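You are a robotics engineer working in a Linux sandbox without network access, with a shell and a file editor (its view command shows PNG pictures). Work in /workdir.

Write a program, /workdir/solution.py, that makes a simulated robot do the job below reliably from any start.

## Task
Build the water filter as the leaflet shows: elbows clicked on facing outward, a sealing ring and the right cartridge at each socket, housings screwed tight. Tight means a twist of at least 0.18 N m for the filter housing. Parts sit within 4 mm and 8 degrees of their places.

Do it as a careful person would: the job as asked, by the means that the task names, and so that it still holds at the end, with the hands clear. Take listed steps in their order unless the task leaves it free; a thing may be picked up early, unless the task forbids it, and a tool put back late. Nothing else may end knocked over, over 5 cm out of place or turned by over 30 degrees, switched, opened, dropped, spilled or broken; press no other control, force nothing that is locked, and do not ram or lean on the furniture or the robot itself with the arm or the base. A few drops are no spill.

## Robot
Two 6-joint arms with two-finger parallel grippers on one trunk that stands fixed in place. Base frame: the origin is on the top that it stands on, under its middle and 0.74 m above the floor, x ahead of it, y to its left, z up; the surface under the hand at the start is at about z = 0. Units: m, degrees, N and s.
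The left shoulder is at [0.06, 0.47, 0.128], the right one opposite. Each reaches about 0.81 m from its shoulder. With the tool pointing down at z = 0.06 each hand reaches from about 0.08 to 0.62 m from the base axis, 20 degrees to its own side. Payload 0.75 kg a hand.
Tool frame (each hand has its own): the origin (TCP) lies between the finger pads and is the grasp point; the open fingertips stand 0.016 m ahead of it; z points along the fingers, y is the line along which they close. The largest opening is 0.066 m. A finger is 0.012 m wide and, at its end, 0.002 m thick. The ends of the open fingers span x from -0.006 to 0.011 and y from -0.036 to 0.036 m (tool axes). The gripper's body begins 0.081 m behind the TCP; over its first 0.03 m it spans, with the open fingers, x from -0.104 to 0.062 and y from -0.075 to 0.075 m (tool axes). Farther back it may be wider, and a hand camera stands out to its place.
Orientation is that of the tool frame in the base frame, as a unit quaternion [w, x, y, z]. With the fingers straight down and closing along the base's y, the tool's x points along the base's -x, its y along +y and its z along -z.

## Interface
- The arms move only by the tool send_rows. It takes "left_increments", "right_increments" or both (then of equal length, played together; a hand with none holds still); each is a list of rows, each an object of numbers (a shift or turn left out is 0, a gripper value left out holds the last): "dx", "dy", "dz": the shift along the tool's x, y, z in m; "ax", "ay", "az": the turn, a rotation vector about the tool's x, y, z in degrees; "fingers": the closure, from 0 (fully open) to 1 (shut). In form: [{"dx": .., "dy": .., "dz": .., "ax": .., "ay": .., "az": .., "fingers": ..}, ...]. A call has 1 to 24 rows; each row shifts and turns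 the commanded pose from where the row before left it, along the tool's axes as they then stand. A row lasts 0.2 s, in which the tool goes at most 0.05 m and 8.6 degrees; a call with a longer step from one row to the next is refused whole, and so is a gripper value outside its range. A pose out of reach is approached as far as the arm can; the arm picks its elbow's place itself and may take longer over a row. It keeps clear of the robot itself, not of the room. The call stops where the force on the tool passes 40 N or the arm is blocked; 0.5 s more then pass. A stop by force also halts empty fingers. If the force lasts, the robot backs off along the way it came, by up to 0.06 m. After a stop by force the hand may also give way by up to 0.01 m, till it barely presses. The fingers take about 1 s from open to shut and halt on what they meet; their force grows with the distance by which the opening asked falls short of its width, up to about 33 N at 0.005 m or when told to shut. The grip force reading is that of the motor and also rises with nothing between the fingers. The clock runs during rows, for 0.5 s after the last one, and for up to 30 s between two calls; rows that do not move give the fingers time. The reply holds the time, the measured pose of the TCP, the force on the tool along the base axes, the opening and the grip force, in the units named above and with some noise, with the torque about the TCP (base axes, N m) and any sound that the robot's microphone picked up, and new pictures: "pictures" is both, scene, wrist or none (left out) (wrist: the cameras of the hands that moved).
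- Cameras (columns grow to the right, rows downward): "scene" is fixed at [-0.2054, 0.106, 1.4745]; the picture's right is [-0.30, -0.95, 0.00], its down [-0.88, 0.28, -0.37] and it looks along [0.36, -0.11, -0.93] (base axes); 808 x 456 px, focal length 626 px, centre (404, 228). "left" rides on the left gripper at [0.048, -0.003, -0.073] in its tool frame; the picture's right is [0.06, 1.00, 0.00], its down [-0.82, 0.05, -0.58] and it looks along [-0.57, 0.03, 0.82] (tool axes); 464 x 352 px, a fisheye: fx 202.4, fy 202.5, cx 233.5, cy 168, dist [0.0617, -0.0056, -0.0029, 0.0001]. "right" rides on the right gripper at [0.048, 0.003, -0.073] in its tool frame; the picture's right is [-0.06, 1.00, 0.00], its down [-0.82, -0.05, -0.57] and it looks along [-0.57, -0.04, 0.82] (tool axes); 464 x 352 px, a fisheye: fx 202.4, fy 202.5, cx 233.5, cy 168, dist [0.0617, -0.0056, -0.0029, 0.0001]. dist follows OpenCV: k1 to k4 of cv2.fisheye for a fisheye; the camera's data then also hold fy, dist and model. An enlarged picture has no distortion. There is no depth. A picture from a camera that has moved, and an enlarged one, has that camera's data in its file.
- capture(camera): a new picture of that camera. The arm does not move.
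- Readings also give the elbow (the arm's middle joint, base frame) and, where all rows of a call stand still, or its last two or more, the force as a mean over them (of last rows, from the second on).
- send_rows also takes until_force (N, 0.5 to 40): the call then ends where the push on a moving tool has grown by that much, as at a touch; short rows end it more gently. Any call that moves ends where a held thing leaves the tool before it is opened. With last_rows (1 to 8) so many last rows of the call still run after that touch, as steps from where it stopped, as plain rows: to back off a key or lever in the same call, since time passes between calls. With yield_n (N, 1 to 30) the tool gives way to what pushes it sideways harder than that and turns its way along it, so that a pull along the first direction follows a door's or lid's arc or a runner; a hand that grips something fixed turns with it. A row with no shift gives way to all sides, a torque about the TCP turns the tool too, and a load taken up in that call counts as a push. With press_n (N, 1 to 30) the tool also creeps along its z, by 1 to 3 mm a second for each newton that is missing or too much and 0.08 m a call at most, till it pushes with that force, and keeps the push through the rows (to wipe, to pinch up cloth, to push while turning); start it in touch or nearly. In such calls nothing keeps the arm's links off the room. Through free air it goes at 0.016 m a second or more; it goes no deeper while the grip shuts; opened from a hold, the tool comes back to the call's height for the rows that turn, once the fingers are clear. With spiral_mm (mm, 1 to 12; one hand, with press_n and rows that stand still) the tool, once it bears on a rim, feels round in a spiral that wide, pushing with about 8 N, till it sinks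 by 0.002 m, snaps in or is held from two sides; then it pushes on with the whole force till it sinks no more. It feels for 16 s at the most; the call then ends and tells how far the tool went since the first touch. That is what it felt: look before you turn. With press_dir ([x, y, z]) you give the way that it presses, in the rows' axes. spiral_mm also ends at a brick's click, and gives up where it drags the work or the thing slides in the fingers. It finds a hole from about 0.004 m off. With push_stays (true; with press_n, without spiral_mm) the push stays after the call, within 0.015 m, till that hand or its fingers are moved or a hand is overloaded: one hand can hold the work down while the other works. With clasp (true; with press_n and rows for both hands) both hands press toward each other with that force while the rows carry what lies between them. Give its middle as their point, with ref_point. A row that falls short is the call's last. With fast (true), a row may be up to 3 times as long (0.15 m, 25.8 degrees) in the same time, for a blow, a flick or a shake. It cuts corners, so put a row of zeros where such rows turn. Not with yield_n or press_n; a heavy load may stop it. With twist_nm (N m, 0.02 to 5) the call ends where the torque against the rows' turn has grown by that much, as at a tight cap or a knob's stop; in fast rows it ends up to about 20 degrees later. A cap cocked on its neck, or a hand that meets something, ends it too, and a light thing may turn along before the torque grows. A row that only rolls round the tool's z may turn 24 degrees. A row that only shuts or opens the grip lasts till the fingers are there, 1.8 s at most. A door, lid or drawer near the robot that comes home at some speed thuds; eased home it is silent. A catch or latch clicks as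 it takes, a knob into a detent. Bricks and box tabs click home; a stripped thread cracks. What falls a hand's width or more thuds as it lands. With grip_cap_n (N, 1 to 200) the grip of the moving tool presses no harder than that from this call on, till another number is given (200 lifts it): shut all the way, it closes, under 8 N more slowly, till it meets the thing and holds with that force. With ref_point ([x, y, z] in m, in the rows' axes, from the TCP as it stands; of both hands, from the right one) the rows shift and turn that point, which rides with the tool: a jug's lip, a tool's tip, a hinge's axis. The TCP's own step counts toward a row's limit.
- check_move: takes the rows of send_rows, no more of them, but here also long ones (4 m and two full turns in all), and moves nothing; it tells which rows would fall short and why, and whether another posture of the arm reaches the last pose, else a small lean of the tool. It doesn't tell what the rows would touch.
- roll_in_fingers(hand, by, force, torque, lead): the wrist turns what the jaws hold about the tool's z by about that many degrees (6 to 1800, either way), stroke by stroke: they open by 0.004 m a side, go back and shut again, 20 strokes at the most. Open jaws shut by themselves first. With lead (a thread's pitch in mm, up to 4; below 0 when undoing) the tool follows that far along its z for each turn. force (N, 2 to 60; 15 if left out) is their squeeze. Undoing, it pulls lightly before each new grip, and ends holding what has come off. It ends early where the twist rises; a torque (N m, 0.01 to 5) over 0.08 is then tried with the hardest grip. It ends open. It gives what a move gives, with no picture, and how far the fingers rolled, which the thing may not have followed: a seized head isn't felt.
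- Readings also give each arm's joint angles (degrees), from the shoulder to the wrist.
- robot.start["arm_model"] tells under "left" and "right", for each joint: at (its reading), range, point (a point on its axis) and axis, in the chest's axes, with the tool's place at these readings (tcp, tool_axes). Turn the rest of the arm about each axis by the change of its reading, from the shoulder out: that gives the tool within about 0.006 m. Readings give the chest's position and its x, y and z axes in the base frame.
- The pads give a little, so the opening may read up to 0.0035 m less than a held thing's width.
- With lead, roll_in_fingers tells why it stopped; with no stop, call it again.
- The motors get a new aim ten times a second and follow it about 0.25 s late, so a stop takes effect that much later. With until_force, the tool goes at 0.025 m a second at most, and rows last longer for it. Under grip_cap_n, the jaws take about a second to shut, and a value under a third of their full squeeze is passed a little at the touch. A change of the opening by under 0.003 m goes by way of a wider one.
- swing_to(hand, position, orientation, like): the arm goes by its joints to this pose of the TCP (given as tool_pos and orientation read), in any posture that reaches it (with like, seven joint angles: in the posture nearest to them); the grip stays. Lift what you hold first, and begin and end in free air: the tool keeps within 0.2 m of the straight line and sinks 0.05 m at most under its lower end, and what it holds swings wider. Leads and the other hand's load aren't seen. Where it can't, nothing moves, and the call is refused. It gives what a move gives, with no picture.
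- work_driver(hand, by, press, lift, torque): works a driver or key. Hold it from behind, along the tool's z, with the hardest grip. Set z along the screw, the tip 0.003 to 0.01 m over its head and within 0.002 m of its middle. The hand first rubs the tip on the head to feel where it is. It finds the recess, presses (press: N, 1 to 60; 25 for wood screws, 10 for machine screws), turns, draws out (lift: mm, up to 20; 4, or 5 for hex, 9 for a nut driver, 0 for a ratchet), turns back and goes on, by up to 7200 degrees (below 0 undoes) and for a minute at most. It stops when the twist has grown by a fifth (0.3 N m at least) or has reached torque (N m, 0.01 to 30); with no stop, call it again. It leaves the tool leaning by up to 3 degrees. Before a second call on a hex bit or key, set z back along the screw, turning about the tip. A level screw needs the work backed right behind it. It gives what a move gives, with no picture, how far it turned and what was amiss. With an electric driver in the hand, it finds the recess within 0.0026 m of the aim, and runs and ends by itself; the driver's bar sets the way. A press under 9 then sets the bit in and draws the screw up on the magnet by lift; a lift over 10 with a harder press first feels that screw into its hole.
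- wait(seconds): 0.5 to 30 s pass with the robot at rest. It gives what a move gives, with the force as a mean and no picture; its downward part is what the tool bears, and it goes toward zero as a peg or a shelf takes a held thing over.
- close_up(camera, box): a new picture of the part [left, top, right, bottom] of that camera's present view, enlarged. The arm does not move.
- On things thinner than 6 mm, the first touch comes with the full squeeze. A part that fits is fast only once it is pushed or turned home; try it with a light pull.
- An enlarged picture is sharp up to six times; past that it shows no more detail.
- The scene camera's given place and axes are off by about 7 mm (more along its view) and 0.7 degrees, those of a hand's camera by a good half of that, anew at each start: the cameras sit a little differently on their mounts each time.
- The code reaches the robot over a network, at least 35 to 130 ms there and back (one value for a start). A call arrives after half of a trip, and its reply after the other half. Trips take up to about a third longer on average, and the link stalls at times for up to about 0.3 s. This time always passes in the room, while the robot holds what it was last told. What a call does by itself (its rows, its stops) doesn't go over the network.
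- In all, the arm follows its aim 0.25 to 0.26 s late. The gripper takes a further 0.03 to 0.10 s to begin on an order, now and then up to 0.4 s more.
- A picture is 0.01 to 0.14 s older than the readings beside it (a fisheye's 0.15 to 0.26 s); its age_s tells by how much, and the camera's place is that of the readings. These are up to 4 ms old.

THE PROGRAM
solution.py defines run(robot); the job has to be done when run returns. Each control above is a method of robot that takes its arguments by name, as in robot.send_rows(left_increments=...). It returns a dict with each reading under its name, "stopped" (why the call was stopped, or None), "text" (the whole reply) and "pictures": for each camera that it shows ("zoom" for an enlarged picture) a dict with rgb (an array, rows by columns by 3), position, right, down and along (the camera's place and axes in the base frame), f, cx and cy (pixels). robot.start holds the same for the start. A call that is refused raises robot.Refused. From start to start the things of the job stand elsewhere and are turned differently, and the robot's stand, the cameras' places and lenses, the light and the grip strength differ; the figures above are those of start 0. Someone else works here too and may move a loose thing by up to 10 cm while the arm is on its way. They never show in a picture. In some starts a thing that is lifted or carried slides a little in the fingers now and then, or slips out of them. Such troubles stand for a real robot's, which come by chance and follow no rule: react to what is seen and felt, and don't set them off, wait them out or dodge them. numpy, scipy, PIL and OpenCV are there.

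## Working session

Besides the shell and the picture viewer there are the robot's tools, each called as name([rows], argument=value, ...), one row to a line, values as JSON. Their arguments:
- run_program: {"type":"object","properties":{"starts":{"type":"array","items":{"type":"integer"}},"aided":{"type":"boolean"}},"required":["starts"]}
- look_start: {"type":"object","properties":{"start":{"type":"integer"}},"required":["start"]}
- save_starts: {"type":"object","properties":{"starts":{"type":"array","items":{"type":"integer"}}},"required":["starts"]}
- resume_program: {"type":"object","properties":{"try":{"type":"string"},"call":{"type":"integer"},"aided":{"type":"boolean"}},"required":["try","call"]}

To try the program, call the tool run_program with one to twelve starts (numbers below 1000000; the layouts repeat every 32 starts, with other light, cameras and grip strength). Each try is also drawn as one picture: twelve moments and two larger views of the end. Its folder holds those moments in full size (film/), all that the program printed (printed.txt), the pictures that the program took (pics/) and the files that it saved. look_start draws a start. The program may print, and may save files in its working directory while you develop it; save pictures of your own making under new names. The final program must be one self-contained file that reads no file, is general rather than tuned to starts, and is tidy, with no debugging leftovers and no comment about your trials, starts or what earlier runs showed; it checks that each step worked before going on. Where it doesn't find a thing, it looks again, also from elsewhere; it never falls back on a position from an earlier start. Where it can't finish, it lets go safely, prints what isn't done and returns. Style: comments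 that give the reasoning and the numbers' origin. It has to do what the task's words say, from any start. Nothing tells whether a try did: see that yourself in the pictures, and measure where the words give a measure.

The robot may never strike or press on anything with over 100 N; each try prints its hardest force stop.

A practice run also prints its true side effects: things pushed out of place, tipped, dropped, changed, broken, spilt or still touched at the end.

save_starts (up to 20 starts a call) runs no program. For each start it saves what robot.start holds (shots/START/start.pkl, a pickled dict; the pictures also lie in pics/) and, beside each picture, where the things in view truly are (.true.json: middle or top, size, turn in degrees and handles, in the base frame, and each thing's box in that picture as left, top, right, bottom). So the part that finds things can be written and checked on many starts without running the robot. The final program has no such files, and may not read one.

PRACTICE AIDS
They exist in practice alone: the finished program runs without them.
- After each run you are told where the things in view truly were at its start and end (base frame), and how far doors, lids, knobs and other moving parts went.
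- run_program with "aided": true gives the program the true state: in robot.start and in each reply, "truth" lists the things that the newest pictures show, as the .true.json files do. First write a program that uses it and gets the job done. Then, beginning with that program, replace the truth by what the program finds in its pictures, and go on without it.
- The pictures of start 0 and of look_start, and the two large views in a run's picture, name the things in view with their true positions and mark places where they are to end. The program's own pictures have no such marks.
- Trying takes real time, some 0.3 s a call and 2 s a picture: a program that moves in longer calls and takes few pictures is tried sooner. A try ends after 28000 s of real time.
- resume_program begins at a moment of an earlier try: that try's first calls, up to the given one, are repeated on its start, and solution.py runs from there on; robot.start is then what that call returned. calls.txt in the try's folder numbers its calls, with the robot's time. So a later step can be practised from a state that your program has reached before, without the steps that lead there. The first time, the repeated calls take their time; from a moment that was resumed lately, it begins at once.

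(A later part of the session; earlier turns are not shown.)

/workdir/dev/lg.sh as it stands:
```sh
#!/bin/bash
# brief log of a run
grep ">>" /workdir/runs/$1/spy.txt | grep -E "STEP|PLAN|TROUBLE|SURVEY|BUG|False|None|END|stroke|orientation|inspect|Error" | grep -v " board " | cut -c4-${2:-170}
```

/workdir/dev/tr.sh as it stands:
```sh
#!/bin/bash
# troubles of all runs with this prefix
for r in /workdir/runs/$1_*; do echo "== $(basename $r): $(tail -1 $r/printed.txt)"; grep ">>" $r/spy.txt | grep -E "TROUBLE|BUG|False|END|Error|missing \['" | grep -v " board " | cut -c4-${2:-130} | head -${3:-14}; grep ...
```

run_program(starts=[99,121,82,79,64,65,68,71,85,107,66,73])

```text
start 99: the program ran to its end; ended at 1468 s after 905 calls; force stops 0; side effects: none; picture: runs/042_start99/film.png
truly, at the start (base frame, m): filter base middle [0.231, -0.063, 0.027], turned 4.0 degrees; sealing ring middle [0.277, 0.385, 0.023], turned 79.0 degrees; sediment cartridge middle [0.37, 0.283, 0.065], turned 79.0 degrees; sealing ring middle [0.262, 0.304, 0.023], turned 79.0 degrees; carbon cartridge middle [0.319, 0.092, 0.053], turned 163.0 degrees; sealing ring middle [0.246, 0.224, 0.023], turned 79.0 degrees; membrane cartridge middle [0.341, 0.397, 0.065], turned -117.0 degrees; filter housing middle [0.428, -0.32, 0.075], turned 79.0 degrees; filter housing middle [0.307, -0.342, 0.075], turned -164.0 degrees; filter housing middle [0.449, -0.43, 0.075], turned 98.0 degrees; blue elbow middle [0.199, -0.285, 0.016], turned -17.0 degrees; green elbow middle [0.245, -0.351, 0.028], turned 97.0 degrees; ribbed board middle [0.33, 0.291, 0.014], turned -101.0 degrees; leaflet middle [0.62, -0.011, 0.133], turned -87.0 degrees; peg board middle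 [0.356, -0.337, 0.012], turned -90.0 degrees
truly, at the end (base frame, m): filter base middle [0.233, -0.066, 0.027], turned 0.0 degrees; sealing ring middle [0.147, -0.046, 0.033], turned 110.0 degrees; sediment cartridge middle [0.147, -0.047, 0.083], turned -115.0 degrees; sealing ring middle [0.232, -0.045, 0.033], turned 64.0 degrees; carbon cartridge middle [0.233, -0.046, 0.083], turned 147.0 degrees; sealing ring middle [0.318, -0.045, 0.033], turned -146.0 degrees; membrane cartridge middle [0.318, -0.046, 0.083], turned 137.0 degrees; filter housing middle [0.318, -0.045, 0.097], turned -29.0 degrees; filter housing middle [0.146, -0.046, 0.097], turned -65.0 degrees; filter housing middle [0.232, -0.046, 0.097], turned -177.0 degrees; blue elbow middle [0.118, -0.113, 0.046], turned 0.0 degrees; green elbow middle [0.348, -0.111, 0.046], turned 1.0 degrees; ribbed board middle [0.329, 0.292, 0.014], turned -101.0 degrees; peg board middle [0.356, -0.337, 0.012], turned -90.0 degrees; folded t-shirt middle [0.326, 0.7, 0.03], turned -89.0 degrees; red t-shirt middle [0.114, 0.692, 0.02], its own corners (two of the hem, then the upper outer ends) [[0.07, 0.713, 0.001], [0.102, 0.709, 0.002], [0.052, 0.722, 0.003], [0.145, 0.638, 0.001]], the middle of its top edge [0.122, 0.761, 0.002], 28% lying open
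The filter is built.

start 121: the program ran to its end; ended at 1439 s after 881 calls; force stops 0; side effects: none; picture: runs/042_start121/film.png
truly, at the start (base frame, m): filter base middle [0.241, -0.046, 0.027], turned 33.0 degrees; sealing ring middle [0.285, 0.349, 0.023], turned 90.0 degrees; sediment cartridge middle [0.395, 0.267, 0.065], turned 90.0 degrees; sealing ring middle [0.285, 0.267, 0.023], turned 90.0 degrees; carbon cartridge middle [0.446, 0.083, 0.053], turned -5.0 degrees; sealing ring middle [0.285, 0.185, 0.023], turned 90.0 degrees; membrane cartridge middle [0.395, 0.342, 0.065], turned 90.0 degrees; filter housing middle [0.396, -0.25, 0.075], turned 90.0 degrees; filter housing middle [0.47, -0.405, 0.075], turned 14.0 degrees; filter housing middle [0.417, -0.513, 0.063], turned -145.0 degrees; blue elbow middle [0.327, -0.222, 0.028], turned -36.0 degrees; green elbow middle [0.26, -0.358, 0.028], turned -15.0 degrees; ribbed board middle [0.355, 0.267, 0.014], turned -90.0 degrees; peg board middle [0.356, -0.337, 0.012], turned -90.0 degrees; leaflet middle [0.63, 0.028, 0.133], turned -91.0 degrees
truly, at the end (base frame, m): filter base middle [0.24, -0.045, 0.027], turned 34.0 degrees; sealing ring middle [0.228, -0.028, 0.033], turned 63.0 degrees; sediment cartridge middle [0.157, -0.077, 0.083], turned -147.0 degrees; sealing ring middle [0.157, -0.076, 0.033], turned -177.0 degrees; carbon cartridge middle [0.229, -0.029, 0.083], turned -48.0 degrees; sealing ring middle [0.3, 0.019, 0.033], turned -72.0 degrees; membrane cartridge middle [0.301, 0.019, 0.083], turned 113.0 degrees; filter housing middle [0.229, -0.029, 0.097], turned 131.0 degrees; filter housing middle [0.301, 0.019, 0.097],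 turned 26.0 degrees; filter housing middle [0.157, -0.076, 0.097], turned 106.0 degrees; blue elbow middle [0.169, -0.147, 0.046], turned 33.0 degrees; green elbow middle [0.362, -0.02, 0.046], turned 34.0 degrees; peg board middle [0.356, -0.337, 0.012], turned -90.0 degrees; ribbed board middle [0.354, 0.267, 0.014], turned -90.0 degrees; folded t-shirt middle [0.325, 0.7, 0.03], turned -89.0 degrees; red t-shirt middle [0.114, 0.692, 0.02], its own corners (two of the hem, then the upper outer ends) [[0.07, 0.713, 0.001], [0.101, 0.709, 0.002], [0.052, 0.722, 0.003], [0.144, 0.638, 0.001]], the middle of its top edge [0.121, 0.761, 0.002], 28% lying open
The filter is built.

start 82: the program ran to its end; ended at 1473 s after 931 calls; force stops 0; side effects: none; picture: runs/042_start82/film.png
truly, at the start (base frame, m): filter base middle [0.229, -0.101, 0.027], turned -11.0 degrees; sealing ring middle [0.284, 0.399, 0.023], turned 69.0 degrees; sediment cartridge middle [0.388, 0.261, 0.065], turned 49.0 degrees; sealing ring middle [0.254, 0.322, 0.023], turned 69.0 degrees; carbon cartridge middle [0.478, 0.1, 0.053], turned 155.0 degrees; sealing ring middle [0.224, 0.246, 0.023], turned 69.0 degrees; membrane cartridge middle [0.338, 0.362, 0.065], turned 169.0 degrees; filter housing middle [0.47, -0.242, 0.075], turned 179.0 degrees; filter housing middle [0.36, -0.339, 0.075], turned 1.0 degrees; filter housing middle [0.415, -0.498, 0.063], turned -87.0 degrees; blue elbow middle [0.284, -0.24, 0.028], turned 36.0 degrees; green elbow middle [0.246, -0.352, 0.028], turned 62.0 degrees; ribbed board middle [0.319, 0.297, 0.014], turned -111.0 degrees; peg board middle [0.353, -0.337, 0.012], turned -90.0 degrees; leaflet middle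 [0.626, -0.044, 0.133], turned -89.0 degrees
truly, at the end (base frame, m): filter base middle [0.227, -0.106, 0.027], turned -12.0 degrees; sealing ring middle [0.147, -0.068, 0.033], turned 177.0 degrees; sediment cartridge middle [0.147, -0.067, 0.083], turned -69.0 degrees; sealing ring middle [0.232, -0.087, 0.033], turned 43.0 degrees; carbon cartridge middle [0.232, -0.087, 0.083], turned 53.0 degrees; sealing ring middle [0.316, -0.105, 0.033], turned 115.0 degrees; membrane cartridge middle [0.315, -0.105, 0.083], turned 97.0 degrees; filter housing middle [0.148, -0.068, 0.097], turned -19.0 degrees; filter housing middle [0.316, -0.105, 0.097], turned 87.0 degrees; filter housing middle [0.232, -0.086, 0.097], turned 29.0 degrees; blue elbow middle [0.105, -0.126, 0.046], turned -12.0 degrees; green elbow middle [0.33, -0.175, 0.046], turned -12.0 degrees; ribbed board middle [0.318, 0.297, 0.014], turned -111.0 degrees; peg board middle [0.353, -0.337, 0.012], turned -90.0 degrees; folded t-shirt middle [0.326, 0.7, 0.03], turned -89.0 degrees; red t-shirt middle [0.114, 0.692, 0.02], its own corners (two of the hem, then the upper outer ends) [[0.07, 0.713, 0.001], [0.102, 0.709, 0.002], [0.052, 0.722, 0.003], [0.145, 0.638, 0.001]], the middle of its top edge [0.122, 0.761, 0.002], 28% lying open
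The filter is built.

start 79: the program ran to its end; ended at 1555 s after 982 calls; force stops 0; side effects: none; picture: runs/042_start79/film.png
truly, at the start (base frame, m): filter base middle [0.326, -0.065, 0.027], turned 21.0 degrees; sealing ring middle [0.298, 0.298, 0.023], turned 83.0 degrees; sediment cartridge middle [0.398, 0.203, 0.065], turned 83.0 degrees; sealing ring middle [0.288, 0.216, 0.023], turned 83.0 degrees; carbon cartridge middle [0.389, 0.129, 0.065], turned 83.0 degrees; sealing ring middle [0.279, 0.135, 0.023], turned 83.0 degrees; membrane cartridge middle [0.408, 0.415, 0.053], turned 69.0 degrees; filter housing middle [0.377, -0.252, 0.075], turned 96.0 degrees; filter housing middle [0.449, -0.341, 0.075], turned -146.0 degrees; filter housing middle [0.379, -0.506, 0.063], turned -31.0 degrees; blue elbow middle [0.284, -0.255, 0.028], turned 35.0 degrees; green elbow middle [0.223, -0.325, 0.028], turned 167.0 degrees; ribbed board middle [0.358, 0.208, 0.014], turned -97.0 degrees; peg board middle [0.346, -0.342, 0.012], turned -84.0 degrees; leaflet middle [0.629, -0.077, 0.133], turned -90.0 degrees
truly, at the end (base frame, m): filter base middle [0.326, -0.071, 0.027], turned 20.0 degrees; sealing ring middle [0.238, -0.08, 0.033], turned 102.0 degrees; sediment cartridge middle [0.238, -0.082, 0.083], turned -114.0 degrees; sealing ring middle [0.399, -0.023, 0.033], turned -64.0 degrees; carbon cartridge middle [0.32, -0.052, 0.083], turned 102.0 degrees; sealing ring middle [0.319, -0.051, 0.033], turned -124.0 degrees; membrane cartridge middle [0.401, -0.023, 0.083], turned -154.0 degrees; filter housing middle [0.319, -0.052, 0.097], turned 18.0 degrees; filter housing middle [0.4, -0.023, 0.097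], turned 166.0 degrees; filter housing middle [0.238, -0.081, 0.097], turned 117.0 degrees; blue elbow middle [0.233, -0.153, 0.046], turned 19.0 degrees; green elbow middle [0.45, -0.075, 0.046], turned 20.0 degrees; peg board middle [0.346, -0.342, 0.012], turned -84.0 degrees; ribbed board middle [0.357, 0.209, 0.014], turned -97.0 degrees; folded t-shirt middle [0.326, 0.7, 0.03], turned -89.0 degrees; red t-shirt middle [0.114, 0.692, 0.02], its own corners (two of the hem, then the upper outer ends) [[0.07, 0.713, 0.001], [0.102, 0.709, 0.002], [0.052, 0.722, 0.003], [0.145, 0.638, 0.001]], the middle of its top edge [0.122, 0.761, 0.002], 28% lying open
The filter is built.

start 64: the program ran to its end; ended at 1799 s after 1049 calls; force stops 0; side effects: none; picture: runs/042_start64/film.png
truly, at the start (base frame, m): filter base middle [0.254, 0.008, 0.027], turned 166.0 degrees; sealing ring middle [0.288, 0.389, 0.023], turned 72.0 degrees; sediment cartridge middle [0.333, 0.296, 0.065], turned 31.0 degrees; sealing ring middle [0.262, 0.311, 0.023], turned 72.0 degrees; carbon cartridge middle [0.406, 0.182, 0.065], turned -72.0 degrees; sealing ring middle [0.237, 0.233, 0.023], turned 72.0 degrees; membrane cartridge middle [0.42, 0.341, 0.065], turned 49.0 degrees; filter housing middle [0.427, -0.239, 0.075], turned -5.0 degrees; filter housing middle [0.427, -0.343, 0.075], turned 123.0 degrees; filter housing middle [0.526, -0.515, 0.027], turned -137.0 degrees; blue elbow middle [0.356, -0.186, 0.009], turned -19.0 degrees; green elbow middle [0.292, -0.395, 0.028], turned -156.0 degrees; ribbed board middle [0.329, 0.289, 0.014], turned -108.0 degrees; leaflet middle [0.614, -0.072, 0.133], turned -86.0 degrees; peg board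 middle [0.359, -0.334, 0.012], turned -91.0 degrees
truly, at the end (base frame, m): filter base middle [0.253, 0.005, 0.027], turned 164.0 degrees; sealing ring middle [0.331, -0.038, 0.033], turned -36.0 degrees; sediment cartridge middle [0.33, -0.038, 0.083], turned -48.0 degrees; sealing ring middle [0.165, 0.009, 0.033], turned -66.0 degrees; carbon cartridge middle [0.248, -0.015, 0.083], turned 165.0 degrees; sealing ring middle [0.248, -0.015, 0.033], turned -31.0 degrees; membrane cartridge middle [0.165, 0.009, 0.083], turned 128.0 degrees; filter housing middle [0.248, -0.014, 0.097], turned -46.0 degrees; filter housing middle [0.331, -0.038, 0.097], turned 118.0 degrees; filter housing middle [0.165, 0.009, 0.097], turned 138.0 degrees; blue elbow middle [0.376, 0.018, 0.046], turned 164.0 degrees; green elbow middle [0.155, 0.08, 0.046], turned 164.0 degrees; peg board middle [0.359, -0.334, 0.012], turned -91.0 degrees; ribbed board middle [0.325, 0.291, 0.014], turned -110.0 degrees; folded t-shirt middle [0.325, 0.7, 0.03], turned -89.0 degrees; folded t-shirt middle [0.333, 0.703, 0.01], turned -91.0 degrees
Setback: the blue elbow is not where it was.
Setback: the membrane cartridge has slipped out of the fingers.
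The filter is built.

start 65: the program ran to its end; ended at 2938 s after 1665 calls; force stops 2, the hardest at 54 N; side effects: none; picture: runs/042_start65/film.png
truly, at the start (base frame, m): filter base middle [0.221, -0.072, 0.027], turned -172.0 degrees; sealing ring middle [0.289, 0.381, 0.023], turned 80.0 degrees; sediment cartridge middle [0.42, 0.282, 0.065], turned -113.0 degrees; sealing ring middle [0.274, 0.301, 0.023], turned 80.0 degrees; carbon cartridge middle [0.383, 0.135, 0.053], turned 43.0 degrees; sealing ring middle [0.259, 0.22, 0.023], turned 80.0 degrees; membrane cartridge middle [0.434, 0.357, 0.065], turned 6.0 degrees; filter housing middle [0.445, -0.163, 0.027], turned 2.0 degrees; filter housing middle [0.309, -0.324, 0.075], turned -14.0 degrees; filter housing middle [0.407, -0.406, 0.075], turned 106.0 degrees; blue elbow middle [0.242, -0.192, 0.009], turned 6.0 degrees; green elbow middle [0.199, -0.361, 0.009], turned -171.0 degrees; ribbed board middle [0.343, 0.288, 0.014], turned -100.0 degrees; leaflet middle [0.62, -0.039, 0.133], turned -89.0 degrees; peg board middle [0.348, -0.363, 0.012], turned -91.0 degrees
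truly, at the end (base frame, m): filter base middle [0.177, 0.019, 0.027], turned 63.0 degrees; sealing ring middle [0.121, -0.048, 0.033], turned 176.0 degrees; sediment cartridge middle [0.121, -0.048, 0.083], turned 90.0 degrees; sealing ring middle [0.198, 0.104, 0.033], turned -96.0 degrees; carbon cartridge middle [0.16, 0.028, 0.083], turned -115.0 degrees; sealing ring middle [0.16, 0.028, 0.033], turned -160.0 degrees; membrane cartridge middle [0.199, 0.105, 0.083], turned 39.0 degrees; filter housing middle [0.198, 0.105, 0.1], turned 28.0 degrees; filter housing middle [0.121, -0.049, 0.097], turned -137.0 degrees; filter housing middle [0.16, 0.028, 0.097], turned -61.0 degrees; blue elbow middle [0.167, -0.105, 0.046], turned 63.0 degrees; green elbow middle [0.27, 0.101, 0.046], turned 63.0 degrees; peg board middle [0.348, -0.363, 0.012], turned -91.0 degrees; ribbed board middle [0.343, 0.288, 0.014], turned -100.0 degrees; folded t-shirt middle [0.325, 0.7, 0.03], turned -89.0 degrees; folded t-shirt middle [0.333, 0.703, 0.01], turned -91.0 degrees
Setback: the sealing ring has slipped out of the fingers.
Setback: the filter housing does not go onto its place.
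Setback: no filter housing was found.
Setback: no filter housing was found.
Setback: no filter housing was found.
Setback: no filter housing was found.
Setback: the filter housing is not where it was.
Setback: no filter housing was found.
Giving up: 7 attempts at a step have failed.
Not done: filter housing, making sure that the elbows are latched and face outward.

start 68: the program ran to its end; ended at 1598 s after 972 calls; force stops 0; side effects: none; picture: runs/042_start68/film.png
truly, at the start (base frame, m): filter base middle [0.307, -0.048, 0.027], turned -18.0 degrees; sealing ring middle [0.302, 0.304, 0.023], turned 87.0 degrees; sediment cartridge middle [0.44, 0.216, 0.065], turned -155.0 degrees; sealing ring middle [0.298, 0.222, 0.023], turned 87.0 degrees; carbon cartridge middle [0.369, 0.145, 0.065], turned -147.0 degrees; sealing ring middle [0.294, 0.14, 0.023], turned 87.0 degrees; membrane cartridge middle [0.369, 0.311, 0.065], turned -112.0 degrees; filter housing middle [0.5, -0.127, 0.027], turned 178.0 degrees; filter housing middle [0.37, -0.318, 0.075], turned 120.0 degrees; filter housing middle [0.441, -0.456, 0.075], turned 18.0 degrees; blue elbow middle [0.199, -0.259, 0.009], turned -67.0 degrees; green elbow middle [0.178, -0.344, 0.016], turned -147.0 degrees; ribbed board middle [0.368, 0.218, 0.014], turned -93.0 degrees; peg board middle [0.359, -0.334, 0.012], turned -90.0 degrees; leaflet middle [0.618, -0.033, 0.133], turned -91.0 degrees
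truly, at the end (base frame, m): filter base middle [0.303, -0.06, 0.027], turned -20.0 degrees; sealing ring middle [0.229, -0.013, 0.033], turned 140.0 degrees; sediment cartridge middle [0.229, -0.013, 0.083], turned 108.0 degrees; sealing ring middle [0.309, -0.042, 0.033], turned 126.0 degrees; carbon cartridge middle [0.31, -0.041, 0.083], turned 177.0 degrees; sealing ring middle [0.39, -0.07, 0.033], turned -38.0 degrees; membrane cartridge middle [0.39, -0.071, 0.083], turned 102.0 degrees; filter housing middle [0.229, -0.012, 0.097], turned 57.0 degrees; filter housing middle [0.39, -0.07, 0.097], turned 46.0 degrees; filter housing middle [0.31, -0.041, 0.097], turned -3.0 degrees; blue elbow middle [0.179, -0.065, 0.046], turned -19.0 degrees; green elbow middle [0.396, -0.142, 0.046], turned -21.0 degrees; peg board middle [0.359, -0.334, 0.012], turned -90.0 degrees; ribbed board middle [0.362, 0.218, 0.014], turned -96.0 degrees; folded t-shirt middle [0.325, 0.7, 0.03], turned -89.0 degrees; folded t-shirt middle [0.333, 0.703, 0.01], turned -91.0 degrees
Setback: the green elbow is not where it was.
The filter is built.

start 71: the program ran to its end; ended at 1343 s after 842 calls; force stops 0; side effects: none; picture: runs/042_start71/film.png
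truly, at the start (base frame, m): filter base middle [0.193, -0.048, 0.027], turned 68.0 degrees; sealing ring middle [0.277, 0.338, 0.023], turned 94.0 degrees; sediment cartridge middle [0.368, 0.246, 0.065], turned -131.0 degrees; sealing ring middle [0.282, 0.256, 0.023], turned 94.0 degrees; carbon cartridge middle [0.364, 0.061, 0.015], turned -178.0 degrees; sealing ring middle [0.288, 0.175, 0.023], turned 94.0 degrees; membrane cartridge middle [0.349, 0.349, 0.065], turned -93.0 degrees; filter housing middle [0.369, -0.214, 0.075], turned 11.0 degrees; filter housing middle [0.43, -0.32, 0.075], turned 0.0 degrees; filter housing middle [0.368, -0.422, 0.075], turned 125.0 degrees; blue elbow middle [0.19, -0.276, 0.016], turned -53.0 degrees; green elbow middle [0.207, -0.377, 0.016], turned 133.0 degrees; ribbed board middle [0.352, 0.261, 0.014], turned -86.0 degrees; peg board middle [0.356, -0.337, 0.012], turned -90.0 degrees; leaflet middle [0.625, -0.051, 0.133], turned -90.0 degrees
truly, at the end (base frame, m): filter base middle [0.19, -0.046, 0.027], turned 69.0 degrees; sealing ring middle [0.171, -0.038, 0.033], turned -152.0 degrees; sediment cartridge middle [0.141, -0.12, 0.083], turned -77.0 degrees; sealing ring middle [0.14, -0.12, 0.033], turned 73.0 degrees; carbon cartridge middle [0.171, -0.038, 0.083], turned 10.0 degrees; sealing ring middle [0.202, 0.042, 0.033], turned 11.0 degrees; membrane cartridge middle [0.203, 0.042, 0.083], turned -39.0 degrees; filter housing middle [0.141, -0.119, 0.097], turned 88.0 degrees; filter housing middle [0.202, 0.041, 0.097], turned -72.0 degrees; filter housing middle [0.172, -0.039, 0.097], turned -129.0 degrees; blue elbow middle [0.192, -0.17, 0.046], turned 69.0 degrees; green elbow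 middle [0.274, 0.045, 0.046], turned 69.0 degrees; peg board middle [0.356, -0.337, 0.012], turned -90.0 degrees; ribbed board middle [0.352, 0.261, 0.014], turned -86.0 degrees; folded t-shirt middle [0.326, 0.7, 0.03], turned -89.0 degrees; folded t-shirt middle [0.334, 0.703, 0.01], turned -91.0 degrees
The filter is built.

start 85: the program ran to its end; ended at 1444 s after 870 calls; force stops 0; side effects: none; picture: runs/042_start85/film.png
truly, at the start (base frame, m): filter base middle [0.286, 0.008, 0.027], turned 6.0 degrees; sealing ring middle [0.248, 0.348, 0.023], turned 88.0 degrees; sediment cartridge middle [0.354, 0.262, 0.065], turned 88.0 degrees; sealing ring middle [0.244, 0.266, 0.023], turned 88.0 degrees; carbon cartridge middle [0.425, 0.179, 0.065], turned 113.0 degrees; sealing ring middle [0.241, 0.184, 0.023], turned 88.0 degrees; membrane cartridge middle [0.358, 0.384, 0.065], turned 161.0 degrees; filter housing middle [0.476, -0.299, 0.075], turned -88.0 degrees; filter housing middle [0.354, -0.379, 0.075], turned 94.0 degrees; filter housing middle [0.445, -0.504, 0.063], turned -98.0 degrees; blue elbow middle [0.313, -0.313, 0.028], turned -41.0 degrees; green elbow middle [0.271, -0.398, 0.028], turned 133.0 degrees; ribbed board middle [0.314, 0.264, 0.014], turned -92.0 degrees; peg board middle [0.366, -0.348, 0.012], turned -87.0 degrees; leaflet middle [0.622, -0.043, 0.133], turned -89.0 degrees
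truly, at the end (base frame, m): filter base middle [0.286, 0.011, 0.027], turned 5.0 degrees; sealing ring middle [0.37, 0.039, 0.032], turned -27.0 degrees; sediment cartridge middle [0.199, 0.024, 0.083], turned -147.0 degrees; sealing ring middle [0.285, 0.032, 0.033], turned 63.0 degrees; carbon cartridge middle [0.285, 0.032, 0.083], turned 148.0 degrees; sealing ring middle [0.199, 0.024, 0.033], turned 46.0 degrees; membrane cartridge middle [0.371, 0.038, 0.083], turned -134.0 degrees; filter housing middle [0.371, 0.039, 0.097], turned -106.0 degrees; filter housing middle [0.199, 0.024, 0.097], turned 61.0 degrees; filter housing middle [0.285, 0.031, 0.097], turned -70.0 degrees; blue elbow middle [0.175, -0.044, 0.046], turned 5.0 degrees; green elbow middle [0.405, -0.025, 0.046], turned 5.0 degrees; peg board middle [0.366, -0.348, 0.012], turned -87.0 degrees; ribbed board middle [0.314, 0.264, 0.014], turned -92.0 degrees; folded t-shirt middle [0.325, 0.7, 0.03], turned -89.0 degrees; folded t-shirt middle [0.333, 0.703, 0.01], turned -91.0 degrees
Setback: the left arm cannot reach there.
The filter is built.

start 107: the program ran to its end; ended at 1532 s after 944 calls; force stops 0; side effects: none; picture: runs/042_start107/film.png
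truly, at the start (base frame, m): filter base middle [0.32, -0.042, 0.027], turned 29.0 degrees; sealing ring middle [0.285, 0.319, 0.023], turned 91.0 degrees; sediment cartridge middle [0.548, 0.245, 0.015], turned 94.0 degrees; sealing ring middle [0.286, 0.237, 0.023], turned 91.0 degrees; carbon cartridge middle [0.389, 0.125, 0.065], turned -86.0 degrees; sealing ring middle [0.287, 0.155, 0.023], turned 91.0 degrees; membrane cartridge middle [0.359, 0.382, 0.053], turned -127.0 degrees; filter housing middle [0.378, -0.27, 0.075], turned -103.0 degrees; filter housing middle [0.531, -0.369, 0.028], turned -92.0 degrees; filter housing middle [0.371, -0.545, 0.027], turned -1.0 degrees; blue elbow middle [0.309, -0.205, 0.016], turned 103.0 degrees; green elbow middle [0.286, -0.4, 0.028], turned 0.0 degrees; ribbed board middle [0.356, 0.237, 0.014], turned -89.0 degrees; leaflet middle [0.606, -0.07, 0.133], turned -93.0 degrees; peg board middle [0.343, -0.337, 0.012], turned -92.0 degrees
truly, at the end (base frame, m): filter base middle [0.318, -0.043, 0.027], turned 31.0 degrees; sealing ring middle [0.307, -0.025, 0.033], turned 61.0 degrees; sediment cartridge middle [0.234, -0.07, 0.083], turned -61.0 degrees; sealing ring middle [0.381, 0.018, 0.033], turned 108.0 degrees; carbon cartridge middle [0.308, -0.026, 0.083], turned 170.0 degrees; sealing ring middle [0.234, -0.07, 0.033], turned 76.0 degrees; membrane cartridge middle [0.381, 0.019, 0.083], turned 158.0 degrees; filter housing middle [0.381, 0.018, 0.097], turned -139.0 degrees; filter housing middle [0.308, -0.026, 0.097], turned -39.0 degrees; filter housing middle [0.234, -0.07, 0.097], turned 69.0 degrees; blue elbow middle [0.242, -0.141, 0.046], turned 30.0 degrees; green elbow middle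 [0.44, -0.023, 0.046], turned 31.0 degrees; peg board middle [0.343, -0.337, 0.012], turned -92.0 degrees; ribbed board middle [0.356, 0.237, 0.014], turned -89.0 degrees; folded t-shirt middle [0.326, 0.7, 0.03], turned -89.0 degrees; folded t-shirt middle [0.334, 0.703, 0.01], turned -91.0 degrees
Setback: the filter housing has slipped out of the fingers.
The filter is built.

start 66: the program ran to its end; ended at 1542 s after 942 calls; force stops 0; side effects: none; picture: runs/042_start66/film.png
truly, at the start (base frame, m): filter base middle [0.32, -0.042, 0.027], turned -90.0 degrees; sealing ring middle [0.291, 0.365, 0.023], turned 78.0 degrees; sediment cartridge middle [0.333, 0.249, 0.065], turned -145.0 degrees; sealing ring middle [0.273, 0.285, 0.023], turned 78.0 degrees; carbon cartridge middle [0.374, 0.112, 0.041], turned -36.0 degrees; sealing ring middle [0.256, 0.205, 0.023], turned 78.0 degrees; membrane cartridge middle [0.371, 0.362, 0.065], turned 98.0 degrees; filter housing middle [0.388, -0.237, 0.075], turned 94.0 degrees; filter housing middle [0.32, -0.27, 0.075], turned 92.0 degrees; filter housing middle [0.371, -0.446, 0.075], turned -7.0 degrees; blue elbow middle [0.203, -0.216, 0.016], turned -156.0 degrees; green elbow middle [0.236, -0.384, 0.028], turned 38.0 degrees; ribbed board middle [0.342, 0.27, 0.014], turned -102.0 degrees; peg board middle [0.354, -0.326, 0.012], turned -86.0 degrees; leaflet middle [0.629, -0.111, 0.133], turned -90.0 degrees
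truly, at the end (base frame, m): filter base middle [0.318, -0.045, 0.027], turned -90.0 degrees; sealing ring middle [0.338, -0.131, 0.033], turned 64.0 degrees; sediment cartridge middle [0.338, 0.041, 0.083], turned 33.0 degrees; sealing ring middle [0.338, -0.044, 0.033], turned 122.0 degrees; carbon cartridge middle [0.338, -0.046, 0.083], turned -72.0 degrees; sealing ring middle [0.339, 0.041, 0.033], turned 93.0 degrees; membrane cartridge middle [0.337, -0.131, 0.083], turned 143.0 degrees; filter housing middle [0.339, 0.041, 0.097], turned 111.0 degrees; filter housing middle [0.337, -0.131, 0.097], turned 175.0 degrees; filter housing middle [0.338, -0.045, 0.097], turned -14.0 degrees; blue elbow middle [0.273, 0.071, 0.046], turned -89.0 degrees; green elbow middle [0.271, -0.16, 0.046], turned -91.0 degrees; peg board middle [0.354, -0.326, 0.012], turned -86.0 degrees; ribbed board middle [0.342, 0.271, 0.014], turned -102.0 degrees; folded t-shirt middle [0.325, 0.7, 0.03], turned -89.0 degrees; red t-shirt middle [0.114, 0.692, 0.02], its own corners (two of the hem, then the upper outer ends) [[0.07, 0.713, 0.001], [0.101, 0.709, 0.002], [0.052, 0.722, 0.003], [0.144, 0.638, 0.001]], the middle of its top edge [0.121, 0.761, 0.002], 28% lying open
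Setback: the green elbow is not where it was.
The filter is built.

start 73: the program ran to its end; ended at 1358 s after 861 calls; force stops 0; side effects: none; picture: runs/042_start73/film.png
truly, at the start (base frame, m): filter base middle [0.284, -0.046, 0.027], turned 51.0 degrees; sealing ring middle [0.28, 0.352, 0.023], turned 87.0 degrees; sediment cartridge middle [0.459, 0.263, 0.065], turned -65.0 degrees; sealing ring middle [0.275, 0.27, 0.023], turned 87.0 degrees; carbon cartridge middle [0.445, 0.173, 0.065], turned -83.0 degrees; sealing ring middle [0.27, 0.188, 0.023], turned 87.0 degrees; membrane cartridge middle [0.454, 0.465, 0.015], turned 171.0 degrees; filter housing middle [0.449, -0.248, 0.075], turned -18.0 degrees; filter housing middle [0.445, -0.338, 0.075], turned 54.0 degrees; filter housing middle [0.342, -0.438, 0.075], turned 86.0 degrees; blue elbow middle [0.296, -0.293, 0.028], turned 16.0 degrees; green elbow middle [0.307, -0.363, 0.028], turned -125.0 degrees; ribbed board middle [0.345, 0.266, 0.014], turned -93.0 degrees; peg board middle [0.356, -0.337, 0.012], turned -90.0 degrees; leaflet middle [0.616, -0.017, 0.133], turned -94.0 degrees
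truly, at the end (base frame, m): filter base middle [0.28, -0.046, 0.027], turned 54.0 degrees; sealing ring middle [0.263, -0.034, 0.033], turned -53.0 degrees; sediment cartridge middle [0.213, -0.103, 0.083], turned -150.0 degrees; sealing ring middle [0.315, 0.036, 0.033], turned 67.0 degrees; carbon cartridge middle [0.264, -0.034, 0.083], turned -27.0 degrees; sealing ring middle [0.212, -0.103, 0.033], turned 111.0 degrees; membrane cartridge middle [0.315, 0.035, 0.083], turned -111.0 degrees; filter housing middle [0.315, 0.035, 0.097], turned -34.0 degrees; filter housing middle [0.212, -0.103, 0.097], turned 177.0 degrees; filter housing middle [0.264, -0.034, 0.097], turned 104.0 degrees; blue elbow middle [0.248, -0.166, 0.046], turned 54.0 degrees; green elbow middle [0.385, 0.02, 0.046], turned 53.0 degrees; peg board middle [0.356, -0.337, 0.012], turned -90.0 degrees; ribbed board middle [0.345, 0.266, 0.014], turned -93.0 degrees; folded t-shirt middle [0.325, 0.7, 0.03], turned -89.0 degrees; folded t-shirt middle [0.333, 0.703, 0.01], turned -91.0 degrees
The filter is built.
```

```bash
cd /workdir/dev; ./tr.sh 042 170 30
```

```text
== 042_start107: The filter is built.
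727 TROUBLE the filter housing has slipped out of the fingers
944 END t=1531.8 real=1702 cpu=173
0
#113 snap #154 snap 
== 042_start121: The filter is built.
126 TROUBLE (soft) swivel -25.28762455296684
194 TROUBLE (soft) swivel 11.006977550542384
344 TROUBLE (soft) put back
881 END t=1438.8 real=1568 cpu=140
0
#114 snap #137 pop #139 snap #181 snap #205 pop #207 snap 
== 042_start64: The filter is built.
13 TROUBLE the left arm cannot reach there
114 see False sup 0.48 n76 [0. 0. 0.]mm [0. 0. 0.]deg
114 TROUBLE the blue elbow is not where it was
474 TROUBLE the membrane cartridge has slipped out of the fingers
1049 END t=1799.1 real=1923 cpu=214
0
#201 snap #251 snap 
== 042_start65: Not done: filter housing, making sure that the elbows are latched and face outward.
156 TROUBLE (soft) swivel 2.17831455215153
370 TROUBLE the sealing ring has slipped out of the fingers
996 TROUBLE the filter housing does not go onto its place
1002 TROUBLE the right arm fell short by 0.087 m (None)
1002 TROUBLE (soft) lay down
1003 TROUBLE the right arm fell short by 0.044 m (stopped in row 4 (right hand): the force on the tool passed its limit at 54 N (the readings are from after the stop);
1004 TROUBLE the right arm fell short by 0.098 m (stopped in row 6 (right hand): the force on the tool passed its limit at 46 N (the readings are from after the stop);
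1004 TROUBLE the right arm cannot reach there
1004 TROUBLE the right arm cannot reach there
1004 TROUBLE the right arm cannot reach there
1004 TROUBLE the right arm cannot reach there
1113 SURVEY 50s missing ['filter housing'] leaflet True [True, True] base [177.4  18.5] 64.2
1113 TROUBLE no filter housing was found
1223 SURVEY 41s missing ['filter housing'] leaflet True [True, True] base [177.9  20. ] 64.1
1223 TROUBLE no filter housing was found
1329 SURVEY 44s missing ['filter housing'] leaflet True [True, True] base [178.5  19.2] 64.1
1329 TROUBLE no filter housing was found
1438 SURVEY 51s missing ['filter housing'] leaflet True [True, True] base [178.1  19.4] 64.1
1438 TROUBLE no filter housing was found
1551 TROUBLE the filter housing is not where it was
1661 SURVEY 43s missing ['filter housing'] leaflet True [True, True] base [178.7  19.7] 64.1
1661 TROUBLE no filter housing was found
1661 TROUBLE 7 attempts at a step have failed
1665 END t=2937.5 real=3059 cpu=474
4
#144 snap #145 pop #166 snap #167 pop #169 snap #272 snap  
== 042_start66: The filter is built.
125 TROUBLE the green elbow is not where it was
942 END t=1542.3 real=1757 cpu=184
0
#113 snap #260 snap 
== 042_start68: The filter is built.
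154 TROUBLE the green elbow is not where it was
972 END t=1597.7 real=1735 cpu=196
0
#141 snap #258 snap 
== 042_start71: The filter is built.
842 END t=1343.0 real=1519 cpu=142
0
#116 snap  #162 snap 
== 042_start73: The filter is built.
340 TROUBLE (soft) put back
861 END t=1358.4 real=1557 cpu=140
0
#112 snap #158 snap 
== 042_start79: The filter is built.
884 TROUBLE (soft) swivel 12
913 TROUBLE (soft) swivel -11.298778117471187
932 TROUBLE (soft) swivel -30
958 TROUBLE (soft) swivel 29.82635122679337
982 END t=1555.3 real=1727 cpu=148
0
#116 snap #155 snap #898 pop #900 snap #925 pop #927 snap #944 pop #946 snap #970 pop #972 snap 
== 042_start82: The filter is built.
834 TROUBLE (soft) swivel 12
863 TROUBLE (soft) swivel -11.741910056078524
881 TROUBLE (soft) swivel -30
906 TROUBLE (soft) swivel 27.836515739349284
931 END t=1473.0 real=1661 cpu=143
0
#120 snap #169 snap #848 pop #850 snap #874 pop #876 snap #892 pop #894 snap #919 pop #921 snap 
== 042_start85: The filter is built.
466 TROUBLE the left arm cannot reach there
870 END t=1443.6 real=1602 cpu=148
0
#111 snap #157 snap 
== 042_start99: The filter is built.
130 TROUBLE (soft) swivel -26.436928799942194
206 TROUBLE (soft) swivel 9.487723695606354
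905 END t=1467.8 real=1591 cpu=146
0
#117 snap #143 pop #145 snap #195 snap #216 pop #218 snap 
```

```bash
cd /workdir/dev; ./lg.sh 042_start65 190 | tail -60; grep -n "passed\|blocked" ../runs/042_start65/spy.txt | cut -c1-330
```

```text
277 PLAN sealing ring [285.1 384.9  22.1] tilt 2 cost 3.7 left lean 9 grip 10 [ 1.   0.  14.3]  2s
280 PLAN sealing ring [284.2 383.7  23.3] tilt 2 cost 3.7 left lean 9 grip 10 [ 1.   0.  14.3]  2s
298 base sup 0.87 n97 None 
317 STEP sealing ring t=570.6 real=767 cpu=118
317 PLAN sealing ring [257.2 221.5  21.6] tilt 1 cost 3.7 left lean 9 grip 10 [ 1.   0.  14.3]  2s
356 STEP sealing ring t=623.0 real=828 cpu=125
356 PLAN sealing ring [271.  303.   21.4] tilt 1 cost 3.3 left lean 1 grip 0 [ 3.  0. 14.]  1s
358 PLAN sealing ring [270.8 301.8  23. ] tilt 1 cost 3.3 left lean 1 grip 0 [ 3.  0. 14.]  1s
370 TROUBLE the sealing ring has slipped out of the fingers
410 SURVEY 11s missing [] leaflet True [True, True] base [222.4 -71.9] -171.0
410 STEP sealing ring t=708.3 real=908 cpu=140
410 PLAN sealing ring [290.2 240.2  20. ] tilt 12 cost 4.3 left lean 2 grip 10 [ 5.   3.  13.3]  2s
451 STEP sediment cartridge t=770.8 real=961 cpu=145
451 PLAN sediment cartridge [418.2 287.1  65.1] tilt 1 cost 1.8 left lean 19 grip 20 [ 0.9  0.  93.2]  1s
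494 STEP carbon cartridge t=824.8 real=1018 cpu=150
494 PLAN carbon cartridge [382.5 131.7  52.8] tilt 1 cost 1.8 left lean 19 grip 20 [ 0.9  0.  93.2]  2s
496 PLAN carbon cartridge [381.1 136.2  52.6] tilt 1 cost 1.8 left lean 19 grip 20 [ 0.9  0.  93.2]  2s
545 STEP membrane cartridge t=885.8 real=1088 cpu=159
545 PLAN membrane cartridge [431.7 361.   64.7] tilt 1 cost 1.6 left lean 9 grip 10 [ 2.   0.  92.9]  1s
548 PLAN membrane cartridge [429.8 363.1  64.7] tilt 0 cost 1.6 left lean 10 grip 10 [ 2.   0.  92.9]  1s
589 STEP filter housing t=945.0 real=1146 cpu=166
589 PLAN filter housing [ 314.5 -322.8   75. ] tilt 0 cost 1.5 right lean 0 grip 0 [  3.    0.  114.5]  1s
639 stroke right 180 lean 0
723 STEP filter housing t=1176.9 real=1388 cpu=179
723 PLAN filter housing [ 413.3 -405.    75.1] tilt 1 cost 1.5 right lean 1 grip 0 [  3.    0.  114.5]  1s
767 stroke right 180 lean 0
853 STEP filter housing t=1406.3 real=1625 cpu=190
861 orientation 0.83 3
861 inspect filter housing [0.1 0.  0.1]mm [-0.1 -0.   0.1]deg tilt 90 mid [ 447.8 -160.4   26.6]
861 PLAN filter housing [ 447.8 -160.4   26.6] tilt 90 cost 4.9 right lean 10 grip 80 [ -3.9   0.  113.7]  2s
996 TROUBLE the filter housing does not go onto its place
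1002 TROUBLE the right arm fell short by 0.087 m (None)
1002 TROUBLE (soft) lay down
1003 TROUBLE the right arm fell short by 0.044 m (stopped in row 4 (right hand): the force on the tool passed its limit at 54 N (the readings are from after the stop); the commanded pose 
1004 TROUBLE the right arm fell short by 0.098 m (stopped in row 6 (right hand): the force on the tool passed its limit at 46 N (the readings are from after the stop); the commanded pose 
1004 TROUBLE the right arm cannot reach there
1004 TROUBLE the right arm cannot reach there
1004 TROUBLE the right arm cannot reach there
1004 TROUBLE the right arm cannot reach there
1113 SURVEY 50s missing ['filter housing'] leaflet True [True, True] base [177.4  18.5] 64.2
1113 STEP filter housing t=1872.0 real=2197 cpu=252
1113 TROUBLE no filter housing was found
1223 SURVEY 41s missing ['filter housing'] leaflet True [True, True] base [177.9  20. ] 64.1
1223 STEP filter housing t=2080.4 real=2360 cpu=293
1223 TROUBLE no filter housing was found
1329 SURVEY 44s missing ['filter housing'] leaflet True [True, True] base [178.5  19.2] 64.1
1329 STEP filter housing t=2276.7 real=2528 cpu=337
1329 TROUBLE no filter housing was found
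1438 SURVEY 51s missing ['filter housing'] leaflet True [True, True] base [178.1  19.4] 64.1
1438 STEP filter housing t=2489.8 real=2709 cpu=388
1438 TROUBLE no filter housing was found
1544 SURVEY 41s missing [] leaflet True [True, True] base [177.5  18.8] 64.1
1544 STEP filter housing t=2684.1 real=2869 cpu=428
1551 orientation 0.35 3
1551 TROUBLE the filter housing is not where it was
1661 SURVEY 43s missing ['filter housing'] leaflet True [True, True] base [178.7  19.7] 64.1
1661 STEP filter housing t=2914.8 real=3051 cpu=474
1661 TROUBLE no filter housing was found
1661 TROUBLE 7 attempts at a step have failed
1665 END t=2937.5 real=3059 cpu=474
1386:#1003 t=1679.3 send_rows {'right_increments': 5} [0.2075, 0.0573, 0.1545] F[1.6, 1.0, -2.5] M[-0.78, 0.89, 0.12] w=0.0567 stops so far: 1, the hardest at 54 N | stopped in row 4 (right hand): the force on the tool passed its limit at 54 N (the readings are from after the stop); the commanded pose is now the measured one
1387:>> 1003 TROUBLE the right arm fell short by 0.044 m (stopped in row 4 (right hand): the force on the tool passed its limit at 54 N (the readings are from after the stop); the commanded pose is now the measured one)
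1388:#1004 t=1681.0 send_rows {'right_increments': 7} [0.1991, 0.0924, 0.1563] F[6.2, 9.6, 8.7] M[-1.63, 1.96, 0.53] w=0.0562 stops so far: 2, the hardest at 54 N | stopped in row 6 (right hand): the force on the tool passed its limit at 46 N (the readings are from after the stop); the commanded pose is now the measured one
1389:>> 1004 TROUBLE the right arm fell short by 0.098 m (stopped in row 6 (right hand): the force on the tool passed its limit at 46 N (the readings are from after the stop); the commanded pose is now the measured one)
```

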